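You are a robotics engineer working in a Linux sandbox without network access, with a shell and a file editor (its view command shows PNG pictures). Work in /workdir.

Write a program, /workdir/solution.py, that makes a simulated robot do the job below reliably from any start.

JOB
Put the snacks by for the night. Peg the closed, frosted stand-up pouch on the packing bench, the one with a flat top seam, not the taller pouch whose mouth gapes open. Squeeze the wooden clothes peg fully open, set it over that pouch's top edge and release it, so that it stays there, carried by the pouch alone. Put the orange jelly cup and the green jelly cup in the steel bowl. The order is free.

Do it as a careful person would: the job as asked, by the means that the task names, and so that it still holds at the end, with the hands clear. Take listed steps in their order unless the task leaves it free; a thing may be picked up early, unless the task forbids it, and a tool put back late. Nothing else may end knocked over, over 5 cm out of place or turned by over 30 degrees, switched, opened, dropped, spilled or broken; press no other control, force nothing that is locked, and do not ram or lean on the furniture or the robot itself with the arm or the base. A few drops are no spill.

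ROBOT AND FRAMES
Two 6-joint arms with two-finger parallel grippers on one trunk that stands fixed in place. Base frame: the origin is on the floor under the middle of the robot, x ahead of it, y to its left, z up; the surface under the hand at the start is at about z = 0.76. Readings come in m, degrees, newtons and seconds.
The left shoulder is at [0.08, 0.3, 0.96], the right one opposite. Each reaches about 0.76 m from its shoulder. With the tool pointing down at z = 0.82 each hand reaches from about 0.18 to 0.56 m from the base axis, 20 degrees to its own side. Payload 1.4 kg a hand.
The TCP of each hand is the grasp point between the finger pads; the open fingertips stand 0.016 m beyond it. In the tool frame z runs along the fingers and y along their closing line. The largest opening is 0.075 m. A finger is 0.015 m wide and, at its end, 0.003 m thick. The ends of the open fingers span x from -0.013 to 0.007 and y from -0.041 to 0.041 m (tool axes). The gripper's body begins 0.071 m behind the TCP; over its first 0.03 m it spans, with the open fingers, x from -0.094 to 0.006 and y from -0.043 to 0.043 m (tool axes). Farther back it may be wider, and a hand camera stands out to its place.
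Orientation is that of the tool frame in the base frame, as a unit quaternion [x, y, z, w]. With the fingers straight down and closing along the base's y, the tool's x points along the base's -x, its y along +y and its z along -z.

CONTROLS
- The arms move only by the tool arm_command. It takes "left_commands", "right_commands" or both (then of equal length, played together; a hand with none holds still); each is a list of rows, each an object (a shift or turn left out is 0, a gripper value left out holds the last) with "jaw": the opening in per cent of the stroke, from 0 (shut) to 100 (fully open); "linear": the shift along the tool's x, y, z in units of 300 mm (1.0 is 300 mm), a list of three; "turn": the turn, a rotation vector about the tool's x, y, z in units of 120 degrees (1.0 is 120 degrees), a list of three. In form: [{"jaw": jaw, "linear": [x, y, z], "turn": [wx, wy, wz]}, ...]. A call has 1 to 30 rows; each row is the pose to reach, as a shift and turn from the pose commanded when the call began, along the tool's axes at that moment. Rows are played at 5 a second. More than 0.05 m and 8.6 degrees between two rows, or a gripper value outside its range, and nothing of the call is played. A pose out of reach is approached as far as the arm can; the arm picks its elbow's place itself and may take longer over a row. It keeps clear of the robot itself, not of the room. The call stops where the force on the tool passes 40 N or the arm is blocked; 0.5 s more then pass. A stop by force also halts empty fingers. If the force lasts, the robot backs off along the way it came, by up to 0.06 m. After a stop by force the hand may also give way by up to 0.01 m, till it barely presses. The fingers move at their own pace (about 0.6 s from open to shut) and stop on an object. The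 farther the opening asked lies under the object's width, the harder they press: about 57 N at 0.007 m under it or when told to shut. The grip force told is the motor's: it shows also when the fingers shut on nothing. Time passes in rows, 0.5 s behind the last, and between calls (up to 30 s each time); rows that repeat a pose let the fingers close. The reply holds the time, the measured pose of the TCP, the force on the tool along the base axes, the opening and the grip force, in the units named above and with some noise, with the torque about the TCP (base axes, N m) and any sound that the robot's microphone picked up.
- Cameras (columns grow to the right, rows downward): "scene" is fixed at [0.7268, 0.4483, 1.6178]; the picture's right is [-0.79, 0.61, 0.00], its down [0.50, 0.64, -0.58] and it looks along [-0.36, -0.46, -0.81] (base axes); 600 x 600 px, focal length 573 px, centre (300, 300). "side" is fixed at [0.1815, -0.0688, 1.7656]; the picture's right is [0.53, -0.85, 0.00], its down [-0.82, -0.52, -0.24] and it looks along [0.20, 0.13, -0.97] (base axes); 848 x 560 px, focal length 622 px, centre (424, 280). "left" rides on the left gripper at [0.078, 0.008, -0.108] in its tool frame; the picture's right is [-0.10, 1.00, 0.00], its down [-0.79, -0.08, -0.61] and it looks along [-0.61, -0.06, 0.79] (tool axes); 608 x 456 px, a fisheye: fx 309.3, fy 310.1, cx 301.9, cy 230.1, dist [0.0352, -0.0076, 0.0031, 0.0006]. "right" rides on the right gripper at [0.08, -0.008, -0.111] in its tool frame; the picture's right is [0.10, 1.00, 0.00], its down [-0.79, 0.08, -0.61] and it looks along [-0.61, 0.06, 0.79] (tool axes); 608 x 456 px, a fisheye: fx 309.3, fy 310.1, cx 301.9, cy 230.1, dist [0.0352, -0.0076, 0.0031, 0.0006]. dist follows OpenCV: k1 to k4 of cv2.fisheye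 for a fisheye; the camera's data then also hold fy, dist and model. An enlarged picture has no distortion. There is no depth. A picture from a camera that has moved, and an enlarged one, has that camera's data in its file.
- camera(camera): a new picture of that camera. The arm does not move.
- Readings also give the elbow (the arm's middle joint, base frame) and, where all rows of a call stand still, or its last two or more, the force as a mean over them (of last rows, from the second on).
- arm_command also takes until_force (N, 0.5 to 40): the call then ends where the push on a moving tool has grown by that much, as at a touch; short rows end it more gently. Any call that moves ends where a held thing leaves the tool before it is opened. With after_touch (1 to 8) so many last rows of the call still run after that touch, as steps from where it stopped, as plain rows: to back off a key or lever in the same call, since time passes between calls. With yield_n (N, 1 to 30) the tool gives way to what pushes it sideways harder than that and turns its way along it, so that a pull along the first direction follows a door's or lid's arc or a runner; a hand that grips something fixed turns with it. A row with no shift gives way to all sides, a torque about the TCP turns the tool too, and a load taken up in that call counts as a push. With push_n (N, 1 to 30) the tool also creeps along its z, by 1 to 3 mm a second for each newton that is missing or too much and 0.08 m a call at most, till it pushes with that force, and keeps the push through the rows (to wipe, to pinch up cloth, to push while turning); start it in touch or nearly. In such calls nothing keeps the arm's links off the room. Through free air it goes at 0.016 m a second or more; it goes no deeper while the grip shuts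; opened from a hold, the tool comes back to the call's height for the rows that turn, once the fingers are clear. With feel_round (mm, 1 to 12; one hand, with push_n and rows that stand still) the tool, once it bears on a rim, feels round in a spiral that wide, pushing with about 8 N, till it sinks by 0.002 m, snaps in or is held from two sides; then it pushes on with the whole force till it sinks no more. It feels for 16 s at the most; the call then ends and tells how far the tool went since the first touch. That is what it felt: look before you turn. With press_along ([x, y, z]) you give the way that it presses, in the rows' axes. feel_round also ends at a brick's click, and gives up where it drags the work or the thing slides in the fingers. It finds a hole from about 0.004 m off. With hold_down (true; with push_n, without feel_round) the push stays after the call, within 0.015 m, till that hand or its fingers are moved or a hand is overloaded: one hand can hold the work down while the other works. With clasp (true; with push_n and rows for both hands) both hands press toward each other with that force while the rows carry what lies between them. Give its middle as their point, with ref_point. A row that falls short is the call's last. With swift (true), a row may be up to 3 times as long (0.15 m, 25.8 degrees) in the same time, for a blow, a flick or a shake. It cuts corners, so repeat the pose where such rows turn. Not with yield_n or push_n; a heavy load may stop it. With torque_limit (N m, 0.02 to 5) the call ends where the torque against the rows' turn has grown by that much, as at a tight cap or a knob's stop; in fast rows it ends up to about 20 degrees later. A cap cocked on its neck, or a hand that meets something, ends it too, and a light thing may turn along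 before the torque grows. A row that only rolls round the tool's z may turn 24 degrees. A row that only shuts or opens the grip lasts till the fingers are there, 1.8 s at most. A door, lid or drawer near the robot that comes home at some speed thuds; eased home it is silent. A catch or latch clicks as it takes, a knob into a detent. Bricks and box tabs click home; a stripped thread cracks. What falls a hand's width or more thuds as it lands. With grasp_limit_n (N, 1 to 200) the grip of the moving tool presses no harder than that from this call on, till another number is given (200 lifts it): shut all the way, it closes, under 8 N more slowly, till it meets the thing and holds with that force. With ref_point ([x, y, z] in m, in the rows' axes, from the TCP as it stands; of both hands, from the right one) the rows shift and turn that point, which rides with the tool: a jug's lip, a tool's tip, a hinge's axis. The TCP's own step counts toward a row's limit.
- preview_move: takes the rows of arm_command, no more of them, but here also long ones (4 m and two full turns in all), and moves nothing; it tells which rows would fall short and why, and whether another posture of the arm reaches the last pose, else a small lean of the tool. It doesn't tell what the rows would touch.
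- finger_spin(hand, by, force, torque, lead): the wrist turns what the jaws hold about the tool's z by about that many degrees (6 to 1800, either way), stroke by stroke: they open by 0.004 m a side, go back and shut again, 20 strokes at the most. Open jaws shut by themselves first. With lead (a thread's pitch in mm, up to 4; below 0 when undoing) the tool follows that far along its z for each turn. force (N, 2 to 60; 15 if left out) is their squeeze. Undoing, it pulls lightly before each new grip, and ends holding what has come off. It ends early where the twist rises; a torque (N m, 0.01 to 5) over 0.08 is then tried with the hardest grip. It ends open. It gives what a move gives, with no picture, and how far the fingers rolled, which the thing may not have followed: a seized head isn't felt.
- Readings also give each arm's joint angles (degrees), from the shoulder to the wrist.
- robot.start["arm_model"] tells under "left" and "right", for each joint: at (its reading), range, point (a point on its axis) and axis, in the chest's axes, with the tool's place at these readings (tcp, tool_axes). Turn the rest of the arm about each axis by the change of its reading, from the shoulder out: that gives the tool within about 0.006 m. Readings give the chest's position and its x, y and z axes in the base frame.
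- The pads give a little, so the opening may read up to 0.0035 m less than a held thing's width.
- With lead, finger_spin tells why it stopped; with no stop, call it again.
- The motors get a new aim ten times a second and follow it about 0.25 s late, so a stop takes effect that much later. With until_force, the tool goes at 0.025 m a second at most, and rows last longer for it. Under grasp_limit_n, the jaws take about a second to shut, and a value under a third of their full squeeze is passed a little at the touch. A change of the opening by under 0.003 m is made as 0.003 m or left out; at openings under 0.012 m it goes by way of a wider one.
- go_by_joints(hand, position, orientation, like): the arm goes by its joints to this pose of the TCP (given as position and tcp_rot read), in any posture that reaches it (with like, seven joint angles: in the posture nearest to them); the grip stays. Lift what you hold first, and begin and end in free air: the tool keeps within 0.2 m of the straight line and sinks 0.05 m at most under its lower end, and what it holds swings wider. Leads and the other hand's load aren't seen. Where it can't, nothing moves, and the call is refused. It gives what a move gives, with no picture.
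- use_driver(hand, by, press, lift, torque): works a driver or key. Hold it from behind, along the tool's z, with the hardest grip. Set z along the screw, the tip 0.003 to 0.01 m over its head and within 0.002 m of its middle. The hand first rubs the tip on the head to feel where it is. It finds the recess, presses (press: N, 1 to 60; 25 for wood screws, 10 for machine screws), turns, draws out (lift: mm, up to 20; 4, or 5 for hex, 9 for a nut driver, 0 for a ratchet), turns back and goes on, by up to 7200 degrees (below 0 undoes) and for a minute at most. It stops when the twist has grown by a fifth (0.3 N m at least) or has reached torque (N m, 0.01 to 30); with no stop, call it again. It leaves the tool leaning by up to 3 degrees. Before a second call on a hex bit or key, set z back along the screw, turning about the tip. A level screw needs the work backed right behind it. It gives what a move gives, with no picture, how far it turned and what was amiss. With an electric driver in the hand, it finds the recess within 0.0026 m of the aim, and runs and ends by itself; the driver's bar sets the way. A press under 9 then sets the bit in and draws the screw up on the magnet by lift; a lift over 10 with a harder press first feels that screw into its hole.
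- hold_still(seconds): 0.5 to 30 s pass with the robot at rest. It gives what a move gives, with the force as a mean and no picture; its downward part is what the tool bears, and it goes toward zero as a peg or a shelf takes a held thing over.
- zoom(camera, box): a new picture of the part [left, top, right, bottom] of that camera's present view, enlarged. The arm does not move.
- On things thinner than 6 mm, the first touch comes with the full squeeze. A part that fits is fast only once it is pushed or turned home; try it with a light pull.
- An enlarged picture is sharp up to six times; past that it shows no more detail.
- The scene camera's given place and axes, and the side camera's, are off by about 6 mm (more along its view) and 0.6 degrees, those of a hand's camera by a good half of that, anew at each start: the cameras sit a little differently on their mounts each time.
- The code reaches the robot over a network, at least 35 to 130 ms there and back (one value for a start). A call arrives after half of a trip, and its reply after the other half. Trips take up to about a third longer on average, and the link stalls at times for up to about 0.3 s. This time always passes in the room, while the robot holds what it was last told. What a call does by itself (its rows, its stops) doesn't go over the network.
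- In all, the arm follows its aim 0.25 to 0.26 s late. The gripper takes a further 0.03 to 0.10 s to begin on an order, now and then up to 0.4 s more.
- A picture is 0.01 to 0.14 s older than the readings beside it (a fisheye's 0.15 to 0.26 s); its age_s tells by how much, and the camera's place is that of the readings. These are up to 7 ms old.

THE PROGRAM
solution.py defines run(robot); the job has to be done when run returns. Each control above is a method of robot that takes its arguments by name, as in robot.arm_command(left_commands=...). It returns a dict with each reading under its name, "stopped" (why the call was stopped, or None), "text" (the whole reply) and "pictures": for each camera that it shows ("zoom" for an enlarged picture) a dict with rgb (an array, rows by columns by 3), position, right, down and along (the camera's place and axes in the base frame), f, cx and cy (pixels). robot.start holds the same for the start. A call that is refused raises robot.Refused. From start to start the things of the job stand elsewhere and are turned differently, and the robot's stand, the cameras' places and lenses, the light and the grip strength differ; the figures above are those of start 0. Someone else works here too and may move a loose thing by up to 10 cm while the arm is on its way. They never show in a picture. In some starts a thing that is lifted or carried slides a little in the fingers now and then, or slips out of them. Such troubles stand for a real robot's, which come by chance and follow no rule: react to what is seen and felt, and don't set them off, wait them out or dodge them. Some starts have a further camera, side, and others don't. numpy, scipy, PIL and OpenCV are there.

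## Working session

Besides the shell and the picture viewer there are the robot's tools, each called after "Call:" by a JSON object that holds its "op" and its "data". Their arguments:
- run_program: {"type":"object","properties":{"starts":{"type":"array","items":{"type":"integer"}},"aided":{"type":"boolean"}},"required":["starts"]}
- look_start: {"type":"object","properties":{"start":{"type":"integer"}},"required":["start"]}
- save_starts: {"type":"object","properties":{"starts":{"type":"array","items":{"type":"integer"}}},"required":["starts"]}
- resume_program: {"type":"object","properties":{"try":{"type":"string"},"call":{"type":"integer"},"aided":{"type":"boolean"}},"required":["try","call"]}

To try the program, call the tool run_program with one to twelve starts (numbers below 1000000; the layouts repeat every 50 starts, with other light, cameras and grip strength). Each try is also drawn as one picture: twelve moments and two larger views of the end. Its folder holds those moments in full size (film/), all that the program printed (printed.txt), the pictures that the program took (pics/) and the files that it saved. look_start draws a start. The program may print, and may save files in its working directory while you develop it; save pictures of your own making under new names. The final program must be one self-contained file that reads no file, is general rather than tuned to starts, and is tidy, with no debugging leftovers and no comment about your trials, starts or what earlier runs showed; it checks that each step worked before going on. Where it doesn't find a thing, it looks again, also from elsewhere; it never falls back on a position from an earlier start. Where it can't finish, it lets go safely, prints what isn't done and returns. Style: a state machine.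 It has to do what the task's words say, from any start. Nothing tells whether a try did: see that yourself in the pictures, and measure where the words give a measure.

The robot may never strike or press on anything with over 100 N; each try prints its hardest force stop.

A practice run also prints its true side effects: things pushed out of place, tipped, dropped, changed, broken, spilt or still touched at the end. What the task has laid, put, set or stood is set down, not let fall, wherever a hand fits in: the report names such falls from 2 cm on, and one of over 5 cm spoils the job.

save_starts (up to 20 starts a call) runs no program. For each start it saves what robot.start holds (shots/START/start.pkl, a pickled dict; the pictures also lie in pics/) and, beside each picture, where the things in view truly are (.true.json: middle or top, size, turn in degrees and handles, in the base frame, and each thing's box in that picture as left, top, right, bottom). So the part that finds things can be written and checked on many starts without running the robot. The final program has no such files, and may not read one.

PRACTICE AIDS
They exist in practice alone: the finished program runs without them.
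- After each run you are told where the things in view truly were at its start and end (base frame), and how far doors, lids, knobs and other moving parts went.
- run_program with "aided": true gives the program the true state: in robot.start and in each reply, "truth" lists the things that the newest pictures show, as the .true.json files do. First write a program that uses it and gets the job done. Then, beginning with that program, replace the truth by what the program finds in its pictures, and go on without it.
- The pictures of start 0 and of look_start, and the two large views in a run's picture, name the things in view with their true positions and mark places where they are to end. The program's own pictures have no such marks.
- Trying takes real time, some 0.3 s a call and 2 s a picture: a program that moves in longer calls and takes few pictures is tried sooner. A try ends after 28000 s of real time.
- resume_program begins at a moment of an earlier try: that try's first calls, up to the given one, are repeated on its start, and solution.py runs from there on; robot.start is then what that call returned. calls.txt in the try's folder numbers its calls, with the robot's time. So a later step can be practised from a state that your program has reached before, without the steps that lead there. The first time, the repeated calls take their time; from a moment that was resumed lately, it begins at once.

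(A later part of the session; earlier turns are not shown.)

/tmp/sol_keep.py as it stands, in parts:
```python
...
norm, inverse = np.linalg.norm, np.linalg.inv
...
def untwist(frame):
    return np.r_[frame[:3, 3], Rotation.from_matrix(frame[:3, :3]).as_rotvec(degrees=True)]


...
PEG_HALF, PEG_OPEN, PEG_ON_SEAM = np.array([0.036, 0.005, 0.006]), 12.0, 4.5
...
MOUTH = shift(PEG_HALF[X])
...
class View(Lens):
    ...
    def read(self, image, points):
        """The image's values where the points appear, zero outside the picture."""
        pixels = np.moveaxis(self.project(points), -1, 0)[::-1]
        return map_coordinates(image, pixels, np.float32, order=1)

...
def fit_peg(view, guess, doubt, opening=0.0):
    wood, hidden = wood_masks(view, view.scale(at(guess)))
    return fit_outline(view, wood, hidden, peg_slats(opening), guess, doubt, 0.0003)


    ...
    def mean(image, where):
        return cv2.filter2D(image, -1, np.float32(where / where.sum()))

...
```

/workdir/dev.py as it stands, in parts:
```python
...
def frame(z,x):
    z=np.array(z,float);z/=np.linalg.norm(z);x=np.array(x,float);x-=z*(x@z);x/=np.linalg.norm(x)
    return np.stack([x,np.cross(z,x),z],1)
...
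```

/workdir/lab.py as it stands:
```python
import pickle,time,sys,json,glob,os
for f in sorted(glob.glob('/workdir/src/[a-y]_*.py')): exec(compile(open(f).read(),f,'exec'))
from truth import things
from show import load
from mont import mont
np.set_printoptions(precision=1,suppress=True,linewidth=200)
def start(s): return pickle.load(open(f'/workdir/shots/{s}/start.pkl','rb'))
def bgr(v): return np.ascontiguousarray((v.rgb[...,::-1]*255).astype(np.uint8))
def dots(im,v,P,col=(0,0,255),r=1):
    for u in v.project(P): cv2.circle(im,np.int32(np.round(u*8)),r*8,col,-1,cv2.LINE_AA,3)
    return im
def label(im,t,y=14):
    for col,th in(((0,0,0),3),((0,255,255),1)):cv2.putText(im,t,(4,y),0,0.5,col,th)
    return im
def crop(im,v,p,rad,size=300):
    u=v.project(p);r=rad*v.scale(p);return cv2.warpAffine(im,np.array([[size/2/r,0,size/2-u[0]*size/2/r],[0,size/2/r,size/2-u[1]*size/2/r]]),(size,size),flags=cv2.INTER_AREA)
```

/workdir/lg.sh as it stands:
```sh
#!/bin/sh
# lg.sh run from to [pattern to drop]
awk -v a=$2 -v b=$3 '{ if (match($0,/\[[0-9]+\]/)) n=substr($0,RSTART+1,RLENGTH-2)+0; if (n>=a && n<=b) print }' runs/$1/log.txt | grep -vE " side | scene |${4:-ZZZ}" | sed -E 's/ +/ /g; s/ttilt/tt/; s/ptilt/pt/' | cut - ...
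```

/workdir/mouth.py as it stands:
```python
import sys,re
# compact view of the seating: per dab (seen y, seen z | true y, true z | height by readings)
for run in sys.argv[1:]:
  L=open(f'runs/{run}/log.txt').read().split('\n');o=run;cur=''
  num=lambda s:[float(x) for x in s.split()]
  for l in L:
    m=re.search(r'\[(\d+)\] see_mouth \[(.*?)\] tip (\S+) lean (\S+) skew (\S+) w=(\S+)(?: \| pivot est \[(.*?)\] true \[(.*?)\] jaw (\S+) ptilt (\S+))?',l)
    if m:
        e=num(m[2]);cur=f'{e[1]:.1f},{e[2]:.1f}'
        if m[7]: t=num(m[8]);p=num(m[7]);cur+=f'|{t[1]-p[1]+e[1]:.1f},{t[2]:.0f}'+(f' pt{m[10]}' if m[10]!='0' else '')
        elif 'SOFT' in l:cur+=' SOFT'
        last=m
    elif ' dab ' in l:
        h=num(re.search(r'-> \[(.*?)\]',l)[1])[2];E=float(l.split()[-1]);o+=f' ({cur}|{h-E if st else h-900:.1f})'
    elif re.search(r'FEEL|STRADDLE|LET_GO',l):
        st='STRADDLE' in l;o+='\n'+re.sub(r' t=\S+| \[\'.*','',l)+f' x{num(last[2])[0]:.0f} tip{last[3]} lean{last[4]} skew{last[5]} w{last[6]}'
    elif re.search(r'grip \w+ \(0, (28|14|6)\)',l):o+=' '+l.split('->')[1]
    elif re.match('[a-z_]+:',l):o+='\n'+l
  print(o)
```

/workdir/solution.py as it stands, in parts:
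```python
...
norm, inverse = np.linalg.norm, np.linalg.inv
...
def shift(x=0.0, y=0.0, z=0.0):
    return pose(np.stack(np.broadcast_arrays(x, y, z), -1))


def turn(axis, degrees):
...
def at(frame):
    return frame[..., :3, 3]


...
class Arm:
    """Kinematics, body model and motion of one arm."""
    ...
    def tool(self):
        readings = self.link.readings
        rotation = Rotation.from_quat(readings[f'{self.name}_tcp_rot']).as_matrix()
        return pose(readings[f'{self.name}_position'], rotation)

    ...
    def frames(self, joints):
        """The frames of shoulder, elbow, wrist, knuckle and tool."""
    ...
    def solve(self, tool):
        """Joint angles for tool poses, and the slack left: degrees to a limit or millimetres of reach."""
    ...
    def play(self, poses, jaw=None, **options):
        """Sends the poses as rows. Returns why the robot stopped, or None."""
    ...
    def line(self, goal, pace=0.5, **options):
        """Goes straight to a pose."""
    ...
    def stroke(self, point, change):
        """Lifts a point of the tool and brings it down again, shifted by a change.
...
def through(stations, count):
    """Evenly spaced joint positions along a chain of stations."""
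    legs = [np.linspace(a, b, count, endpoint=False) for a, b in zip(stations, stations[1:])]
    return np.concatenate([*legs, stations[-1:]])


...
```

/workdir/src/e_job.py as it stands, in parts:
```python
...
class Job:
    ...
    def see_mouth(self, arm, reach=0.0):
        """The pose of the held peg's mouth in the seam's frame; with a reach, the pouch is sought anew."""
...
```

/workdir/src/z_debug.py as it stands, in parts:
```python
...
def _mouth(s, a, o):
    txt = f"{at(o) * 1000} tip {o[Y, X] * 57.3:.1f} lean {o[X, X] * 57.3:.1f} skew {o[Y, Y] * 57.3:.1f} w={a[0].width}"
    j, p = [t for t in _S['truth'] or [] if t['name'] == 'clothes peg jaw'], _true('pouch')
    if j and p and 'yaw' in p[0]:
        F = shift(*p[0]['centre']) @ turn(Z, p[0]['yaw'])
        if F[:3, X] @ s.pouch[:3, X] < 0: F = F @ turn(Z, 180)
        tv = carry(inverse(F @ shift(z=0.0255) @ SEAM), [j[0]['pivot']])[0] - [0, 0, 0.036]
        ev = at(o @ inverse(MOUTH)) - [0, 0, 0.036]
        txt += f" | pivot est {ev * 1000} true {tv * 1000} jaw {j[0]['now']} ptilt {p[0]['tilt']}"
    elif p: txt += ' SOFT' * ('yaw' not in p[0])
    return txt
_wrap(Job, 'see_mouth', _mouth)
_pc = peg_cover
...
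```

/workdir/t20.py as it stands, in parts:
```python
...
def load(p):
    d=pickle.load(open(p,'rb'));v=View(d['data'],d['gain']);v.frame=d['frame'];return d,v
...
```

```bash
cd /workdir && python3 mouth.py 075_start15 | grep -E "FEEL|STRAD" | fold -w 200; python3 mouth.py 071_start19 | tail -12 | fold -w 200 | head -50
```

```text
[211] FEEL_EDGE x43 tip-6.3 lean-0.3 skew0.6 w0.0073 (8.0,2.6|8.3,4|25.1) (8.5,2.3|8.5,3|24.4) (5.4,2.0|6.0,1|23.2) (6.8,-0.3|6.5,-1|21.0) (6.8,-1.6|4.9,-1 pt2|21.6) (8.5,-1.8|7.8,-1|20.6) (6.9,-0.5|3
.6,-1 pt2|22.0) (3.7,-1.3|1.1,-1 pt1|21.7) (6.6,0.1|3.0,-1 pt2|21.8) (6.9,0.8|1.9,-1 pt3|22.3) (7.7,-1.3|2.3,-1 pt4|22.0) (8.7,-1.3|3.8,-1 pt3|21.9) (7.7,-1.1|0.5,-2 pt4|22.2) (9.5,-0.6|1.4,-3 pt5|22.
1) (9.3,-2.0|0.8,-3 pt5|21.5)
[242] STRADDLE x34 tip-16.3 lean-0.6 skew10.2 w0.0074 (2.3,-0.7|-5.3,-2 pt4|1.2) (1.0,-0.4|-6.3,-3 pt4|0.8) (1.1,-0.7|-6.0,-3 pt4|0.8) (0.7,-0.7|-7.6,-3 pt5|0.7) (-0.9,-0.1|-7.0,-3 pt4|0.8) (-0.6,-0.7
|-5.3,-2 pt3|0.1) (-1.5,-0.3|-8.5,-3 pt4|0.6) (-1.7,-0.1|-8.2,-3 pt4|0.5) (-1.7,0.2|-10.2,-3 pt5|1.1) (-1.4,-0.0|-8.8,-3 pt4|0.5) (-1.6,0.0|-10.7,-3 pt5|1.0) (-0.9,-1.0|-6.7,-3 pt3|0.4) (-0.6,-0.6|-4.
9,-3 pt2|0.0) (-0.0,0.9|-2.5,-3 pt1|-0.5) (1.2,1.0|-1.8,-3 pt1|-0.7) (-0.9,-10.4|-1.6,-12|-10.9) (-1.6,-8.5|-4.2,-9 pt2|-7.1) (-0.2,-7.5|-2.6,-9 pt1|-6.9) (-5.4,1.6|-10.3,1 pt4|3.8) (-2.6,1.7|-7.3,0 p
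t2|2.7) (0.3,-9.8|-0.1,-10|-8.8) (-0.8,1.5|-5.5,1 pt3|3.4) (0.1,-2.0|1.1,-4|-2.5)
071_start19
take: the green is not where it was
[184] FEEL_EDGE x38 tip-7.5 lean1.1 skew-0.3 w0.0074 (5.6,8.0|6.1,7|38.8) (7.7,5.8|7.1,6|36.4) (7.1,6.4|7.1,6|36.2) (5.7,7.2|4.9,8|38.8) (4.6,4.0|3.8,5|35.1) (6.9,4.7|7.1,4|34.4) (6.1,2.9|6.0,2|32.8) 
(7.1,-0.4|7.6,-1|29.2) (6.1,0.0|5.5,-1|29.7) (6.4,0.2|6.1,-1|29.9) (6.2,0.0|5.1,-1 pt1|29.8) (5.8,1.6|4.2,-2 pt1|30.3) (6.1,1.7|4.6,-1|29.9) (5.4,2.1|3.9,-2 pt1|30.3) (7.5,2.5|4.3,-2 pt2|30.3) (6.9,2.
2|2.8,-2 pt2|30.7) (5.3,0.1|0.7,-1 pt3|31.0) (6.8,0.1|1.9,-2 pt3|30.9) (4.9,1.1|-0.4,-2 pt3|31.1) (9.9,-2.0|2.6,-4 pt5|30.2)
feel_edge: the pouch's top edge is not to be felt
[320] FEEL_EDGE x23 tip-8.0 lean1.2 skew-0.4 w0.0068 (5.3,4.9|5.7,5|33.7) (5.5,5.3|5.9,5|34.5) (6.1,2.7|5.9,2|30.7) (6.5,6.5|6.7,5|34.0) (6.1,3.3|6.7,3|32.0) (4.7,2.0|5.5,1|30.4) (5.0,2.0|5.5,0|29.0) 
(5.8,3.1|6.5,-1|28.8) (6.2,3.8|6.5,-1|28.7) (6.2,3.6|7.8,0|29.3) (6.6,3.3|6.9,-1|27.8) (5.5,3.1|4.9,-1 pt1|28.9) (6.6,3.1|4.9,-2 pt1|28.4) (6.8,2.7|4.4,-2 pt1|28.5) (6.2,2.9|4.5,-1 pt2|29.1) (5.5,2.7|
2.0,-1 pt2|29.4) (6.9,0.6|2.7,-1 pt2|29.1) (7.3,-0.4|2.6,-2 pt3|29.1) (7.2,-1.7|3.1,-2 pt3|28.8) (7.9,-1.4|2.7,-2 pt3|28.4)
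feel_edge: the pouch's top edge is not to be felt
hover: the top of the pouch is out of reach
hover: the top of the pouch is out of reach
hover: the top of the pouch is out of reach
[564] FEEL_EDGE x-45 tip-8.1 lean7.3 skew-1.0 w0.008 (9.9,11.1|10.2,12|40.6) (6.7,11.5|8.1,10|39.5) (6.4,13.7|6.8,12|41.7) (6.9,11.3|8.0,10|39.3) (6.8,13.3|6.7,12|41.0) (5.3,7.4|6.0,6|34.9) (6.6,4.6|7
.2,2|31.9) (5.7,4.0|6.0,2|31.7) (6.0,6.5|5.9,5|34.0) (7.2,0.9|7.1,-1|28.5) (5.7,0.8|4.9,-1|28.5) (6.0,0.6|5.7,-1|28.3) (7.3,0.1|6.9,-1|27.8) (4.9,1.1|4.5,-1|28.5) (5.5,0.5|4.3,-1 pt1|28.8) (5.7,1.3|5.
5,0|29.1) (5.6,0.3|4.0,-1 pt1|28.4) (6.7,-0.5|4.8,-2 pt1|28.3)
[601] STRADDLE x-35 tip-10.4 lean5.3 skew0.1 w0.0078 (0.7,-5.6|0.6,-7|-6.0) (1.6,-1.6|1.1,-3|-2.5)
[606] LET_GO x-38 tip-9.9 lean4.7 skew0.3 w0.0078  0.008 F=31.1  0.0086 F=17.2  0.0093 F=9.6
```

```bash
cd /workdir && ./lg.sh 075_start15 205 300 "pouch q=" 200 | grep -E "dab|see_mouth|grip|FEEL|STRAD|LET" | sed -E 's/see_mouth//; s/pivot est//' | awk 'NR<22 || NR>66' | cut -c1-150
```

```text
 [205]  [49.8 7.8 15.9] tip -4.2 lean 2.1 skew -2.1 w=0.0075 |  [48.5 10.4 15.8] true [51.4 10.6 15. ] jaw 12.0 pt 0
 [209]  [42.9 5.9 8.6] tip -6.3 lean -0.3 skew 0.6 w=0.0073 |  [43.1 9.8 8.4] true [48.3 10.3 9. ] jaw 12.0 pt 0
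[211] t=285.8 FEEL_EDGE ['peg'] left
 [212]  [44.5 4.6 15.1] tip -6.4 lean -0.2 skew 0.5 w=0.0073 |  [44.7 8.6 14.9] true [48.1 9.3 15. ] jaw 12.0 pt 0
 [214]  [40.2 8. 2.6] tip -6.0 lean -0.3 skew -0.4 w=0.0073 |  [40.3 11.8 2.4] true [44.6 12.1 4. ] jaw 12.0 pt 0
 [214] dab [ 1.4 11.1] -> [ 8. 2.6 925.1] edge 0.0
 [216]  [40.7 8.5 2.3] tip -5.8 lean -0.4 skew -0.2 w=0.0075 |  [41. 12.1 2.2] true [44.6 12.1 3. ] jaw 12.0 pt 0
 [216] dab [-1. 1.5] -> [ 8.5 2.3 924.4] edge 0.0
 [218]  [40.4 5.4 2. ] tip -6.5 lean -0.4 skew -0.3 w=0.0075 |  [40.6 9.5 1.7] true [44.2 10.1 1. ] jaw 12.0 pt 0
 [218] dab [-1.2 1.5] -> [ 5.4 2. 923.2] edge 0.0
 [220]  [39.8 6.8 -0.3] tip -6.1 lean -0.3 skew 0.0 w=0.0073 |  [40.1 10.6 -0.5] true [43.2 10.3 -1. ] jaw 12.0 pt 0
 [220] dab [0.3 1.5] -> [ 6.8 -0.3 921. ] edge 0.0
 [222]  [38. 6.8 -1.6] tip -8.3 lean -1.1 skew 0.1 w=0.0073 |  [38.8 12. -2. ] true [44.2 10.1 -1. ] jaw 12.0 pt 2
 [222] dab [-0.4 1.5] -> [ 6.8 -1.6 921.6] edge 0.0
 [224]  [38. 8.5 -1.8] tip -6.7 lean -0.9 skew 0.5 w=0.0072 |  [38.5 12.7 -2.1] true [43.2 12. -1. ] jaw 12.0 pt 0
 [224] dab [-0.4 1.5] -> [ 8.5 -1.8 920.6] edge 0.0
 [226]  [39.4 6.9 -0.5] tip -8.8 lean -1.0 skew 0.9 w=0.0073 |  [40.1 12.4 -0.9] true [42.6 9.1 -1. ] jaw 12.0 pt 2
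 [226] dab [-1.2 1.5] -> [ 6.9 -0.5 922. ] edge 0.0
 [228]  [37. 3.7 -1.3] tip -9.2 lean -1.4 skew 1.3 w=0.0073 |  [37.9 9.5 -1.8] true [41.9 6.9 -1. ] jaw 12.0 pt 1
 [228] dab [-0.4 1.5] -> [ 3.7 -1.3 921.7] edge 0.0
 [230]  [38.7 6.6 0.1] tip -9.6 lean -0.9 skew 1.7 w=0.0073 |  [39.2 12.6 -0.4] true [41.3 9. -1. ] jaw 12.0 pt 2
 [275]  [ 29.7 -0.9 -10.4] tip -8.9 lean -1.3 skew 0.1 w=0.0073 |  [ 30.5 4.8 -10.8] true [ 33.7 4.1 -12. ] jaw 12.0 pt 0
 [275] dab [1. 0.] -> [ -0.9 -10.4 911.1] edge 922.0
 [277]  [26.7 -1.6 -8.5] tip -11.5 lean -1.7 skew 0.3 w=0.0073 |  [27.8 5.7 -9.2] true [33.5 3.1 -9. ] jaw 12.0 pt 2
 [277] dab [-4.4 -4.8] -> [ -1.6 -8.5 914.9] edge 922.0
 [279]  [28.5 -0.2 -7.5] tip -10.3 lean -0.9 skew 4.1 w=0.0074 |  [29.1 6.3 -8.1] true [33.1 3.9 -9. ] jaw 12.0 pt 1
 [279] dab [-0.4 -2.5] -> [ -0.2 -7.5 915.1] edge 922.0
 [281]  [26.9 -5.4 1.6] tip -13.8 lean -2.8 skew 1.5 w=0.0074 |  [28.7 3.3 0.5] true [32.3 -1.6 1. ] jaw 12.0 pt 4
 [281] dab [-1.2 -2.4] -> [ -5.4 1.6 925.8] edge 922.0
 [283]  [27.3 -2.6 1.7] tip -13.1 lean -2.3 skew 2.6 w=0.0074 |  [28.7 5.6 0.7] true [32.6 0.9 0. ] jaw 12.0 pt 2
 [283] dab [1.4 0.7] -> [ -2.6 1.7 924.7] edge 922.0
 [285]  [26. 0.3 -9.8] tip -9.5 lean -1.6 skew 1.6 w=0.0074 |  [ 27. 6.3 -10.3] true [ 32.8 5.9 -10. ] jaw 12.0 pt 0
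 [285] dab [2.7 0.7] -> [ 0.3 -9.8 913.2] edge 922.0
 [287]  [27.6 -0.8 1.5] tip -11.0 lean -2.0 skew -0.7 w=0.0074 |  [28.9 6.1 0.8] true [32.1 1.4 1. ] jaw 12.0 pt 3
 [287] dab [-0.1 -3.5] -> [ -0.8 1.5 925.4] edge 922.0
 [289]  [27.5 0.1 -2. ] tip -8.5 lean -1.7 skew -0.5 w=0.0074 |  [28.6 5.5 -2.4] true [32.2 6.5 -4. ] jaw 12.0 pt 0
 [289] dab [0.5 0.7] -> [ 0.1 -2. 919.5] edge 922.0
[289] t=522.8 LET_GO ['peg'] left
 [290] grip left (0, 28) -> 0.0077 F=30.0
 [291] grip left (0, 14) -> 0.0083 F=15.8
 [292] grip left (0, 6) -> 0.0088 F=8.5
 [293] grip left (0.021,) -> 0.0208 F=0.0
 [294] grip left (0.045,) -> 0.0449 F=0.1
```

```bash
cd /workdir && cat t20.py t44.py; ls runs/075_start15/ | grep -E "pkl" | sed -n '1,200p' | tr '\n' ' ' | cut -c1-600; ./lg.sh 075_start15 196 216 | cut -c1-170
```

```text
from lab import *
import pickle,sys
def load(p):
    d=pickle.load(open(p,'rb'));v=View(d['data'],d['gain']);v.frame=d['frame'];return d,v
if __name__=='__main__':
  ims=[]
  for p in sys.argv[1:]:
    d,v=load(p);g=d['a'][0]
    w,h=wood_masks(v,v.scale(at(g)))
    im=(v.rgb[...,::-1]*255).astype(np.uint8).copy()
    c=cv2.findContours(np.uint8(w),cv2.RETR_LIST,cv2.CHAIN_APPROX_NONE)[0];cv2.drawContours(im,c,-1,(0,255,0),1)
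    for u in v.project(carry(g,outline(v,peg_slats(),g,.002))):cv2.circle(im,np.int32(u),1,(0,0,255),-1)
    ims.append(cv2.resize(im,(600,600)))
    for s in (-.12,-.06,0,.06,.12):
        o,q=fit_peg(v,pose(s*(at(g)-at(v.frame)))@g,*d['a'][1:]);print(s,round(q,2),at(o)*1000)
  cv2.imwrite('v/m.png',np.hstack(ims))
from t20 import *
import re
PADS=shift(-0.001,0,0.011)
for run in sys.argv[1:]:
    L=open(f'runs/{run}/log.txt').read()
    for m in list(re.finditer(r'HOVER.*\n.*#(\d+) (left|right) peg',L))[:4]:
        d,v=load(f'runs/{run}/fit{int(m[1]):03d}.pkl');g=d['a'][0];T=d['tool'];o=f'{run} {m[1]} tight {d["out"][1]:.2f}'
        for sw in (-24,-12,0,12,24):
            gg=T@PADS@turn(Y,sw)@inverse(T@PADS)@g
            p,q=fit_peg(v,gg,(0.003,0.0015,0.0008,1,1.2,4),PEG_OPEN);r=inverse(T)@p
            o+=f' | {q:.2f} sl{np.degrees(np.arctan2(r[X,X],r[Z,X])):.0f} {r[X,3]*1000:.0f},{r[Z,3]*1000:.0f}'
        print(o)
cover297.pkl fit001.pkl fit002.pkl fit013.pkl fit014.pkl fit015.pkl fit026.pkl fit027.pkl fit028.pkl fit029.pkl fit030.pkl fit031.pkl fit032.pkl fit033.pkl fit034.pkl fit035.pkl fit048.pkl fit049.pkl fit050.pkl fit051.pkl fit052.pkl fit053.pkl fit054.pkl fit055.pkl fit056.pkl fit057.pkl fit058.pkl fit067.pkl fit068.pkl fit069.pkl fit070.pkl fit071.pkl fit072.pkl fit073.pkl fit074.pkl fit075.pkl fit076.pkl fit086.pkl fit087.pkl fit088.pkl fit089.pkl fit090.pkl fit091.pkl fit092.pkl fit093.pkl fit094.pkl fit095.pkl fit096.pkl fit097.pkl fit098.pkl fit105.pkl fit106.pkl fit107.pkl fit108.pkl fit1
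[197] t=272.0 HOVER ['peg'] left
 SOUND ['heard: thud']
 [198] grip left (0,) -> 0.0075 F=56.6
 [199] #116 left peg q=0.67 at [567. 181.6 994.2] err [-2. -5.4 -3.8] yaw -11.1 tt 103 intool [16.4 0.9 26.6] up [-56.6 -2.6 8.6]
 [199] #117 left peg q=0.57 at [567.5 177.4 994.9] err [-1.5 -9.6 -3.1] yaw -26.3 tt 103 intool [13.8 0.6 29.9] up [-56.4 -5.4 8.4]
 [199] #118 left peg q=0.58 at [566.3 185.5 994.7] err [-2.7 -1.5 -3.3] yaw 61.5 tt 103 intool [18. 1.1 22.9] up [-55.1 13.2 8.8]
 [200] #119 left pouch q=0.81 at [599.7 84.8 863.8] err [ 2.7 2.8 -0.7] yaw 0.4 tt 0 intool [ 82.4 -5.6 178.4] up [ 0.8 -1.3 57.3]
 [200] see_mouth [101.1 2.9 39.2] tip -7.3 lean -3.2 skew 0.5 w=0.0075 | pivot est [103.1 7.5 38.8] true [107.9 7. 39. ] jaw 12.0 pt 0
 [201] line left left [ 7.1 1.8 -1.1 0.4 0.1 -0.6] F=[-6.2, 1.1, -1.6] w=0.0075
 [202] line left left [-3.4 -0.1 -2.2 -0.1 -0.3 -0.2] F=[-6.7, -0.8, -2.1] w=0.0075
 [203] line left left [ 0.4 0.2 1.3 -0.1 -0.3 0.1] F=[-2.0, -0.2, -2.3] w=0.0075
 [204] #120 left peg q=0.73 at [576.2 126.8 972.9] err [-1.8 -3.2 -1.1] yaw -0.4 tt 100 intool [17.5 0.5 25.7] up [-56.9 2.6 5.9]
 [205] #121 left pouch q=0.81 at [601.4 83.3 866.8] err [4.4 1.3 2.3] yaw 1.1 tt 0 intool [ 82.6 4.6 123.3] up [ 0.4 -1.8 57.3]
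 [205] see_mouth [49.8 7.8 15.9] tip -4.2 lean 2.1 skew -2.1 w=0.0075 | pivot est [48.5 10.4 15.8] true [51.4 10.6 15. ] jaw 12.0 pt 0
 [206] line left left [ 0. -5.1 -2.8 -0. 0.2 0.5] F=[7.5, 0.1, 1.1] w=0.0073
 [207] line left left [ 0.7 1.1 -1.7 -0. 0.1 -0.1] F=[9.7, 1.6, 0.3] w=0.0073
 [208] #122 left peg q=0.72 at [577.4 121.6 968. ] err [-1.6 -6.4 -1. ] yaw -10.8 tt 102 intool [18. 0.6 26. ] up [-56.7 -0. 8. ]
 [209] #123 left pouch q=0.69 at [600.3 83.2 869.3] err [3.3 1.2 4.8] yaw 0.9 tt 0 intool [ 83. -0.7 112.8] up [ 0.4 -1.7 57.3]
 [209] see_mouth [42.9 5.9 8.6] tip -6.3 lean -0.3 skew 0.6 w=0.0073 | pivot est [43.1 9.8 8.4] true [48.3 10.3 9. ] jaw 12.0 pt 0
 [210] line left left [ 2.3 -0.3 3.6 0.2 -0.1 -0.2] F=[-6.1, -1.6, -2.9] w=0.0073
 [211] line left left [ 1.5 -0.8 -0.6 0.3 0.3 -0.1] F=[1.6, 1.1, 2.0] w=0.0073
[211] t=285.8 FEEL_EDGE ['peg'] left
 [212] #124 left pouch q=0.62 at [599.9 81.8 867.4] err [ 2.9 -0.2 2.9] yaw 0.6 tt 0 intool [ 87.6 -2.8 117.3] up [ 0.3 -1.6 57.3]
 [212] see_mouth [44.5 4.6 15.1] tip -6.4 lean -0.2 skew 0.5 w=0.0073 | pivot est [44.7 8.6 14.9] true [48.1 9.3 15. ] jaw 12.0 pt 0
 [214] #125 left pouch q=0.69 at [600.1 85. 868. ] err [3.1 3. 3.5] yaw 1.0 tt 0 intool [ 79.4 3.2 107.5] up [ 0.6 -1.5 57.3]
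 [214] see_mouth [40.2 8. 2.6] tip -6.0 lean -0.3 skew -0.4 w=0.0073 | pivot est [40.3 11.8 2.4] true [44.6 12.1 4. ] jaw 12.0 pt 0
 [214] dab [ 1.4 11.1] -> [ 8. 2.6 925.1] edge 0.0
 [216] #126 left pouch q=0.75 at [600.5 84.2 867.5] err [3.5 2.2 3. ] yaw 0.9 tt 0 intool [ 79.1 3.6 107.9] up [ 0.4 -1.5 57.3]
 [216] see_mouth [40.7 8.5 2.3] tip -5.8 lean -0.4 skew -0.2 w=0.0075 | pivot est [41. 12.1 2.2] true [44.6 12.1 3. ] jaw 12.0 pt 0
 [216] dab [-1. 1.5] -> [ 8.5 2.3 924.4] edge 0.0
```

```bash
cd /workdir && cat > t45.py <<'E'
from t20 import *
import re,time
for run in sys.argv[1:]:
    L=open(f'runs/{run}/log.txt').read()
    for blk in L.split('FEEL_EDGE')[1:]:
        pre=L[:L.index(blk)]
        n=[m for m in re.finditer(r'#(\d+) (left|right) peg',pre)][-1]
        d,v=load(f'runs/{run}/fit{int(n[1]):03d}.pkl');G=inverse(v.frame)@d['out'][0];o=run+' '
        blk=re.split(r'LET_GO|RECOVER|HOVER',blk)[0]
        for m in re.finditer(r'#(\d+) (left|right) pouch.*\n.*see_mouth.*w=(\S+)',blk):
            d,v=load(f'runs/{run}/fit{int(m[1]):03d}.pkl');t=time.time()
            p,q=fit_peg(v,v.frame@G,(0.003,0.001,0.0008,1,1.2,2),PEG_OPEN)
            r=untwist(inverse(v.frame@G@MOUTH)@p@MOUTH)
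            o+=f' ({q:.2f} x{r[0]*1000:.1f} y{r[1]*1000:.1f} z{r[2]*1000:.1f})'
        print(o,f'{time.time()-t:.2f}s')
E
python3 t45.py 075_start15 075_start6 075_start8 075_start9 | fold -w 200
```

```text
075_start15  (0.79 x-0.1 y1.9 z-0.0) (0.83 x-0.3 y1.0 z-0.1) (0.82 x-0.1 y0.5 z-0.3) (0.82 x-0.3 y1.6 z-0.2) (0.84 x-0.0 y0.1 z-0.1) (0.93 x-0.1 y0.6 z-0.1) (0.83 x-0.1 y0.8 z-0.2) (0.92 x-0.0 y0.6 z-
0.1) (0.94 x0.2 y0.3 z-0.2) (0.95 x-0.0 y1.0 z-0.2) (0.97 x-0.1 y2.0 z-0.0) (0.97 x-0.1 y2.0 z-0.1) (0.97 x-0.1 y2.0 z-0.0) (0.97 x0.1 y2.0 z-0.1) (0.95 x0.1 y1.7 z-0.1) (0.95 x0.1 y2.2 z-0.1) (0.96 x
0.3 y1.6 z-0.1) (0.95 x0.2 y1.7 z0.0) (0.93 x0.3 y2.0 z0.1) (0.95 x0.3 y2.0 z0.2) (0.93 x0.1 y2.7 z0.4) (0.95 x0.2 y2.2 z0.3) (0.92 x0.1 y2.3 z0.4) (0.93 x0.4 y1.7 z0.5) (0.95 x0.2 y2.2 z0.6) (0.94 x0
.1 y2.9 z0.7) (0.94 x0.3 y2.4 z0.7) (0.93 x0.2 y2.6 z0.7) (0.95 x0.2 y3.1 z0.8) (0.93 x0.3 y3.2 z0.8) (0.95 x0.3 y2.9 z1.0) (0.97 x0.3 y2.7 z0.9) (0.93 x0.2 y3.0 z1.1) (0.93 x0.4 y2.6 z1.0) (0.92 x0.2
 y2.7 z1.1) (0.93 x0.2 y3.6 z1.1) (0.92 x0.4 y3.8 z1.0) (0.94 x0.4 y2.7 z1.1) (0.93 x0.7 y2.7 z1.1) (0.92 x0.6 y2.9 z1.1) 0.20s
075_start6  (0.85 x0.3 y-0.6 z0.0) (0.88 x0.3 y-0.4 z0.1) (0.88 x0.2 y-0.2 z0.1) (0.88 x0.4 y-0.3 z0.2) (0.87 x0.4 y-0.5 z0.1) (0.87 x0.5 y-0.7 z-0.0) (0.88 x0.3 y-0.4 z-0.2) (0.89 x0.4 y-0.5 z-0.3) (
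0.91 x0.9 y2.5 z-1.4) (0.89 x1.2 y4.1 z-1.8) (0.88 x0.8 y6.7 z-2.0) (0.89 x0.9 y6.3 z-2.0) (0.95 x0.4 y2.1 z-2.1) (0.94 x0.4 y1.2 z-2.1) 0.20s
075_start8  (0.94 x-0.1 y-0.0 z-0.1) (1.00 x-0.5 y1.9 z-0.1) (0.97 x0.1 y0.4 z-0.3) (0.97 x0.1 y-0.0 z-0.4) (0.96 x0.2 y0.2 z-0.5) (0.96 x0.2 y0.1 z-0.6) (0.95 x0.2 y0.6 z-0.7) (1.00 x0.4 y1.2 z-0.8) 
(0.97 x0.3 y0.8 z-0.8) (0.93 x0.4 y0.9 z-0.9) (0.91 x0.5 y1.2 z-1.0) 0.19s
075_start9  (0.97 x-0.1 y0.3 z0.1) (1.00 x-0.0 y0.1 z0.0) (0.97 x0.1 y-0.5 z-0.0) (1.00 x0.0 y0.0 z0.0) (1.00 x0.1 y0.2 z-0.0) (0.96 x0.0 y-0.4 z-0.1) (0.99 x0.0 y-0.1 z-0.1) (1.00 x0.0 y-0.3 z-0.1) (
0.97 x0.0 y-0.2 z-0.1) (0.95 x-0.1 y-0.1 z-0.1) (0.96 x0.3 y-0.6 z-0.2) (0.98 x-0.2 y0.6 z-0.2) (0.97 x0.3 y-0.3 z-0.2) (1.00 x-0.0 y0.8 z-0.3) 0.15s
```

```bash
cd /workdir && cat > x_stroke.py <<'E'

np.set_printoptions(precision=1, suppress=True, linewidth=200)
def run(robot):
    class L:
        readings = robot.start
        def move(s, **k):
            s.readings = robot.arm_command(**k); return s.readings['stopped']
    link = L(); name = 'left' if robot.start['left_width'] < 0.012 else 'right'
    arm = Arm(link, name); M = shift(0.017, 0, 0.025) @ turn(Y, -30) @ MOUTH
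    arm.line(shift(z=0.03) @ arm.tool)
    print(arm.joints)
    q = arm.joints; J = (at(arm.frames(q + np.eye(6))[-1] @ M) - at(arm.frames(q)[-1] @ M)); print(J.T * 1000)
    across = arm.tool[:3, Y] * [1, 1, 0]; across /= norm(across); print(across)
    e = np.eye(6); turns = inverse(J[[0, 1, 3]]) @ e[[0, 1, 3]]
    def series(tag, f, n=13):
        P = []
        for k in range(n):
            f(k); P.append(at(arm.tool @ M) * 1000)
        P = np.array(P)[1:]; P -= P.mean(0)
        print(tag, 'across sd %.2f' % (P @ across).std(), 'z sd %.2f' % P[:, 2].std(), P[:, 2])
    def go(stations, n=5):
        aim = arm.solve(arm.command)[0]
        arm.play(arm.frames(through([aim + s for s in [np.zeros(6), *stations]], n)[1:])[-1])
    up = 0.025 * e[1] / J[1, Z]; w = 0.006 * across @ turns
    series('old', lambda k: arm.stroke(M, np.zeros(3)))
    series('wiggle', lambda k: go([up, up + w, up, up / 2, 0 * up]))
    series('plain', lambda k: go([up, up / 2, 0 * up]))
    series('fast', lambda k: go([up, up + w, up, 0 * up], 3))
    series('slow', lambda k: go([up, up + w, up, up / 2, up / 4, 0 * up]))
E
(cat src/a_*.py src/c_*.py; cat x_stroke.py) > solution.py; grep -n "FEEL_EDGE" runs/075_start8/log.txt runs/075_start9/log.txt runs/075_start6/log.txt
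```

```text
runs/075_start8/log.txt:291:[218] t=304.8 FEEL_EDGE ['peg'] left
runs/075_start9/log.txt:260:[197] t=292.3 FEEL_EDGE ['peg'] left
runs/075_start6/log.txt:226:[165] t=217.9 FEEL_EDGE ['peg'] left
```

Call:
{"op": "resume_program", "data": {"try": "075_start15", "call": 211, "aided": true}}

```text
start 15: the program ran to its end; ended at 603 s after 66 calls; force stops 0; side effects: peg is still touched; peg jaw is still touched; picture: runs/077_start15/film.png
truly, at the start (base frame, m): clothes peg jaw middle [0.395, -0.043, 0.769], turned to -0.0 degrees (shut 0.0, open 12.0); clothes peg middle [0.4, -0.044, 0.763], turned 172.0 degrees; green wafer roll pouch middle [0.597, 0.082, 0.84], turned 99.0 degrees; jelly cup middle [0.346, 0.289, 0.771], turned 157.0 degrees; steel mixing bowl middle [0.67, -0.193, 0.805], turned 73.0 degrees; jelly cup middle [0.266, -0.139, 0.771], turned 14.0 degrees; memo pad middle [0.529, 0.28, 0.764], turned -110.0 degrees; sealer timer dial middle [0.511, -0.415, 0.791], turned to 0.0 degrees (shut 0.0, open 240.0); clear wrapper middle [0.571, 0.311, 0.76], its own corners [[0.538, 0.349, 0.76], [0.53, 0.28, 0.76], [0.605, 0.272, 0.76], [0.612, 0.341, 0.76]], 100% lying open; sealer arm middle [0.663, -0.42, 0.902], turned to -0.0 degrees (shut 0.0, open 20.0); heat sealer middle [0.68, -0.42, 0.809], turned -90.0 degrees; tea carton flap middle [0.677, 0.162, 0.768], turned to 52.0 degrees (shut 0.0, open 88.0); foil tea packet middle [0.745, 0.167, 0.77], turned 94.0 degrees; tea carton middle [0.743, 0.167, 0.772], turned 94.0 degrees; spiral biscuit middle [0.802, 0.413, 0.791], turned 128.0 degrees; spiral biscuit middle [0.807, 0.387, 0.777], turned 137.0 degrees
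truly, at the end (base frame, m): clothes peg jaw middle [0.572, 0.128, 0.988], turned to 12.0 degrees (shut 0.0, open 12.0); clothes peg middle [0.578, 0.128, 0.993], turned 50.0 degrees; green wafer roll pouch middle [0.597, 0.082, 0.84], turned 99.0 degrees; jelly cup middle [0.675, -0.218, 0.775], turned 163.0 degrees; steel mixing bowl middle [0.67, -0.193, 0.805], turned 73.0 degrees; jelly cup middle [0.662, -0.172, 0.775], turned -29.0 degrees; tea carton flap middle [0.677, 0.162, 0.768], turned to 52.0 degrees (shut 0.0, open 88.0); memo pad middle [0.529, 0.28, 0.764], turned -110.0 degrees; tea carton middle [0.743, 0.167, 0.772], turned 94.0 degrees; foil tea packet middle [0.745, 0.167, 0.77], turned 94.0 degrees; clear wrapper middle [0.571, 0.311, 0.76], its own corners [[0.538, 0.349, 0.76], [0.53, 0.28, 0.76], [0.605, 0.272, 0.76], [0.612, 0.341, 0.76]], 100% lying open; sealer timer dial middle [0.511, -0.415, 0.791], turned to 0.0 degrees (shut 0.0, open 240.0); sealer arm middle [0.663, -0.42, 0.902], turned to -0.0 degrees (shut 0.0, open 20.0); vanilla sachet middle [0.847, 0.164, 0.764], turned -108.0 degrees; spiral biscuit middle [0.807, 0.387, 0.777], turned 137.0 degrees; spiral biscuit middle [0.802, 0.413, 0.791], turned 128.0 degrees
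truly, parts that move: clothes peg jaw turns from 0 (shut) to 12 (open) degrees: -0 at the start, -0 to 12 on the way, 12 at the end; sealer timer dial turns from 0 (shut) to 240 (open) degrees: 0 at the start, 0 to 0 on the way, 0 at the end; sealer arm turns from 0 (shut) to 20 (open) degrees: -0 at the start, -0 to -0 on the way, -0 at the end; tea carton flap turns from 0 (shut) to 88 (open) degrees: 52 at the start, 52 to 52 on the way, 52 at the end
[  6.2  36.7  59.3  49.6  37.4 -58.4]
[[-3.1 -0.1 -3.7 -4.3  1.5 -1.6]
 [-9.1  0.   0.4  0.5  3.2 -0.4]
 [ 0.  -9.  -6.2 -1.9 -1.7 -0.2]]
[1.  0.2 0. ]
old across sd 0.73 z sd 1.96 [-0.1  1.   2.8  1.  -0.1 -0.8  1.5 -1.6 -3.1  2.   1.3 -3.9]
wiggle across sd 0.69 z sd 1.41 [ 0.6  1.2  2.3 -0.2  1.6  0.5 -2.5 -0.8 -2.4  0.7 -0.8 -0.3]
plain across sd 0.44 z sd 1.22 [ 1.8  1.1  1.2  1.6 -1.8 -1.6  0.4 -0.2  0.6 -0.6 -1.3 -1.1]
fast across sd 0.71 z sd 1.30 [ 0.6  1.3 -2.1  0.9 -0.9 -0.2  1.3 -2.3  1.9  0.3 -0.9  0.2]
slow across sd 0.70 z sd 1.15 [-2.5 -0.4  0.7  2.1 -0.6  1.1  1.2 -0.5 -0.5  0.7 -0.8 -0.3]
```

Call:
{"op": "resume_program", "data": {"try": "075_start9", "call": 197, "aided": true}}

```text
start 9: the program ran to its end; ended at 611 s after 66 calls; force stops 0; side effects: peg is still touched; peg jaw is still touched; picture: runs/078_start9/film.png
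truly, at the start (base frame, m): clothes peg jaw middle [0.367, 0.008, 0.769], turned to -0.0 degrees (shut 0.0, open 12.0); clothes peg middle [0.367, 0.013, 0.763], turned -95.0 degrees; green wafer roll pouch middle [0.454, 0.091, 0.84], turned -46.0 degrees; jelly cup middle [0.356, 0.243, 0.771], turned -25.0 degrees; steel mixing bowl middle [0.602, -0.125, 0.805], turned 83.0 degrees; jelly cup middle [0.367, -0.062, 0.771], turned 54.0 degrees; sealer timer dial middle [0.561, -0.365, 0.791], turned to 0.0 degrees (shut 0.0, open 240.0); memo pad middle [0.579, 0.33, 0.764], turned -110.0 degrees; clear wrapper middle [0.621, 0.361, 0.76], its own corners [[0.588, 0.399, 0.76], [0.58, 0.33, 0.76], [0.655, 0.322, 0.76], [0.662, 0.391, 0.76]], 100% lying open; sealer arm middle [0.713, -0.37, 0.902], turned to -0.0 degrees (shut 0.0, open 20.0); heat sealer middle [0.73, -0.37, 0.809], turned -90.0 degrees; tea carton flap middle [0.727, 0.212, 0.768], turned to 52.0 degrees (shut 0.0, open 88.0); foil tea packet middle [0.795, 0.217, 0.77], turned 94.0 degrees; tea carton middle [0.793, 0.217, 0.772], turned 94.0 degrees
truly, at the end (base frame, m): clothes peg jaw middle [0.422, 0.133, 1.002], turned to 12.0 degrees (shut 0.0, open 12.0); clothes peg middle [0.418, 0.128, 1.006], turned -149.0 degrees; green wafer roll pouch middle [0.454, 0.091, 0.84], turned -46.0 degrees; jelly cup middle [0.586, -0.108, 0.775], turned 119.0 degrees; steel mixing bowl middle [0.602, -0.125, 0.805], turned 83.0 degrees; jelly cup middle [0.594, -0.146, 0.775], turned 4.0 degrees; sealer timer dial middle [0.561, -0.365, 0.791], turned to 0.0 degrees (shut 0.0, open 240.0); memo pad middle [0.579, 0.33, 0.764], turned -110.0 degrees; sealer arm middle [0.713, -0.37, 0.902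], turned to -0.0 degrees (shut 0.0, open 20.0); clear wrapper middle [0.621, 0.361, 0.76], its own corners [[0.588, 0.399, 0.76], [0.58, 0.33, 0.76], [0.655, 0.322, 0.76], [0.662, 0.391, 0.76]], 100% lying open; tea carton flap middle [0.727, 0.212, 0.768], turned to 52.0 degrees (shut 0.0, open 88.0)
truly, parts that move: clothes peg jaw turns from 0 (shut) to 12 (open) degrees: -0 at the start, -0 to 12 on the way, 12 at the end; sealer timer dial turns from 0 (shut) to 240 (open) degrees: 0 at the start, 0 to 0 on the way, 0 at the end; sealer arm turns from 0 (shut) to 20 (open) degrees: -0 at the start, -0 to -0 on the way, -0 at the end; tea carton flap turns from 0 (shut) to 88 (open) degrees: 52 at the start, 52 to 52 on the way, 52 at the end
[ 17.9 -11.1 121.5  14.2  70.4 -13.3]
[[-3.  -0.1 -4.4 -3.9  1.8 -1.1]
 [-6.3  0.   1.4  1.3  3.2 -1.2]
 [ 0.  -6.6 -7.4 -3.1 -0.5  0. ]]
[0.7 0.7 0. ]
old across sd 0.36 z sd 0.76 [-0.9  0.  -0.3  0.4 -0.   0.7 -1.3 -0.2 -0.5 -0.2  1.7  0.7]
wiggle across sd 0.60 z sd 1.03 [ 0.2 -1.3  1.8 -0.7 -1.1  0.2 -0.1  1.  -0.6  0.5  1.5 -1.5]
plain across sd 0.39 z sd 0.38 [ 0.1  0.3 -0.5  0.5  0.4 -0.6 -0.1  0.1  0.2 -0.2 -0.6  0.5]
fast across sd 0.44 z sd 1.25 [ 0.3 -1.   1.6  2.   0.3 -1.   0.5  1.   0.9 -1.7 -1.1 -1.8]
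slow across sd 0.73 z sd 0.92 [ 1.  -0.4 -0.3  0.1  1.  -0.4 -0.6 -2.   1.8  0.  -0.5  0.1]
```

```bash
cd /workdir && cat > t45.py <<'E'
from t20 import *
import re,time
for run in sys.argv[1:]:
    L=open(f'runs/{run}/log.txt').read()
    for blk in L.split('FEEL_EDGE')[1:2]:
      for chained,doubt in ((0,(0.002,0.0002,0.001,0.3,1.2,0.3)),(1,(0.001,0.0001,0.0005,0.1,0.5,0.1))):
        pre=L[:L.index(blk)]
        n=[m for m in re.finditer(r'#(\d+) (left|right) peg',pre)][-1]
        d,v=load(f'runs/{run}/fit{int(n[1]):03d}.pkl');G=G0=inverse(v.frame)@d['out'][0];R=[]
        blk=re.split(r'LET_GO|RECOVER|HOVER',blk)[0]
        for m in re.finditer(r'#(\d+) (left|right) pouch.*\n.*see_mouth.*w=(\S+)',blk):
            d,v=load(f'runs/{run}/fit{int(m[1]):03d}.pkl');t=time.time()
            p,q=fit_peg(v,v.frame@G,doubt,PEG_OPEN)
            if chained: G=inverse(v.frame)@p
            R.append([q*10,*untwist(inverse(v.frame@G0@MOUTH)@p@MOUTH)[:3]*1000])
        R=np.array(R)
        print(run,chained,'q %.1f'%R[:,0].min(),*[k+' '+' '.join('%.0f'%(10*x) for x in R[:,i]) for i,k in ((1,'x'),(2,'| y'),(3,'| z'))])
E
python3 t45.py 075_start15 075_start6 075_start8 075_start9 071_start2 071_start5| fold -w 200
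```

```text
075_start15 0 q 7.9 x 3 -1 -0 1 -0 0 1 1 2 2 3 3 4 5 4 5 6 6 7 7 6 8 7 8 7 7 9 7 7 10 9 8 8 9 8 9 8 9 12 11 | y 1 1 0 1 1 1 0 0 0 1 1 2 2 1 2 2 1 2 2 2 2 2 2 2 2 2 2 2 2 2 2 2 3 2 2 3 3 2 2 2 | z -1 -
2 -3 -3 -1 -2 -2 -1 -2 -2 -1 -2 -1 -2 -2 -1 -1 -0 1 1 3 3 3 4 5 6 6 6 7 7 9 9 10 10 10 10 9 10 10 10
075_start15 1 q 7.9 x 3 -0 -0 1 -0 0 1 1 2 2 3 3 4 4 4 5 6 6 6 7 6 6 7 7 6 6 8 7 6 9 8 6 6 7 6 8 7 7 10 8 | y 0 0 0 1 1 1 1 1 1 1 1 1 2 2 2 2 3 3 3 4 4 4 5 5 5 6 6 6 7 7 7 8 8 9 9 10 10 11 11 11 | z -
1 -2 -3 -3 -1 -2 -2 -1 -2 -2 -1 -2 -1 -2 -2 -1 -1 -0 1 1 3 3 3 4 5 6 6 6 7 7 9 9 10 10 10 10 9 10 10 11
075_start6 0 q 8.3 x 1 2 2 3 2 3 1 2 17 26 13 11 5 5 | y -1 -1 -1 -1 -1 -1 -0 -1 3 3 2 2 2 2 | z 0 1 1 2 1 -0 -2 -3 -15 -19 -22 -22 -21 -21
075_start6 1 q 8.2 x 0 2 2 3 2 3 2 2 18 26 19 15 11 5 | y -0 -0 -0 -1 -1 -1 -1 -1 -0 0 1 1 2 2 | z 0 1 1 2 1 -0 -2 -3 -15 -19 -22 -22 -21 -21
075_start8 0 q 9.0 x -1 1 2 2 3 3 4 6 6 6 9 | y 2 2 1 0 0 -0 0 1 0 1 0 | z -1 -2 -3 -4 -6 -7 -7 -8 -8 -9 -10
075_start8 1 q 9.0 x -0 1 2 2 3 3 3 6 6 6 8 | y 0 1 1 1 1 1 1 1 1 1 2 | z -1 -2 -3 -4 -5 -7 -7 -8 -8 -9 -10
075_start9 0 q 9.5 x -0 -0 1 0 1 -0 0 -0 -0 -0 2 -0 2 1 | y 0 0 -0 -0 0 -0 0 -0 -0 -0 -0 0 -0 1 | z 1 0 -0 0 -0 -1 -1 -1 -1 -1 -2 -2 -2 -3
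075_start9 1 q 9.5 x -0 -0 1 0 1 -0 0 -0 -0 -0 2 -0 2 1 | y 0 0 0 0 0 0 0 -0 -0 -0 -0 -0 -0 -0 | z 1 0 -0 0 -0 -1 -1 -1 -1 -1 -2 -2 -2 -3
071_start2 0 q 9.7 x -0 0 0 0 2 5 7 6 10 11 | y 0 0 1 1 1 2 3 3 4 4 | z 0 0 0 1 3 5 8 8 10 9
071_start2 1 q 9.7 x -0 0 0 0 2 5 7 6 11 11 | y 0 0 0 1 1 1 2 2 3 4 | z 0 0 0 1 3 5 8 8 10 10
071_start5 0 q 7.9 x 0 0 1 1 3 8 14 14 16 17 | y 1 2 1 1 0 2 3 2 3 3 | z -0 -0 -3 -4 -7 -6 -7 -7 -7 -7
071_start5 1 q 7.8 x 1 1 1 1 2 8 14 14 16 17 | y 0 0 1 1 1 1 2 2 3 4 | z -0 -0 -3 -4 -7 -6 -7 -7 -7 -7
```

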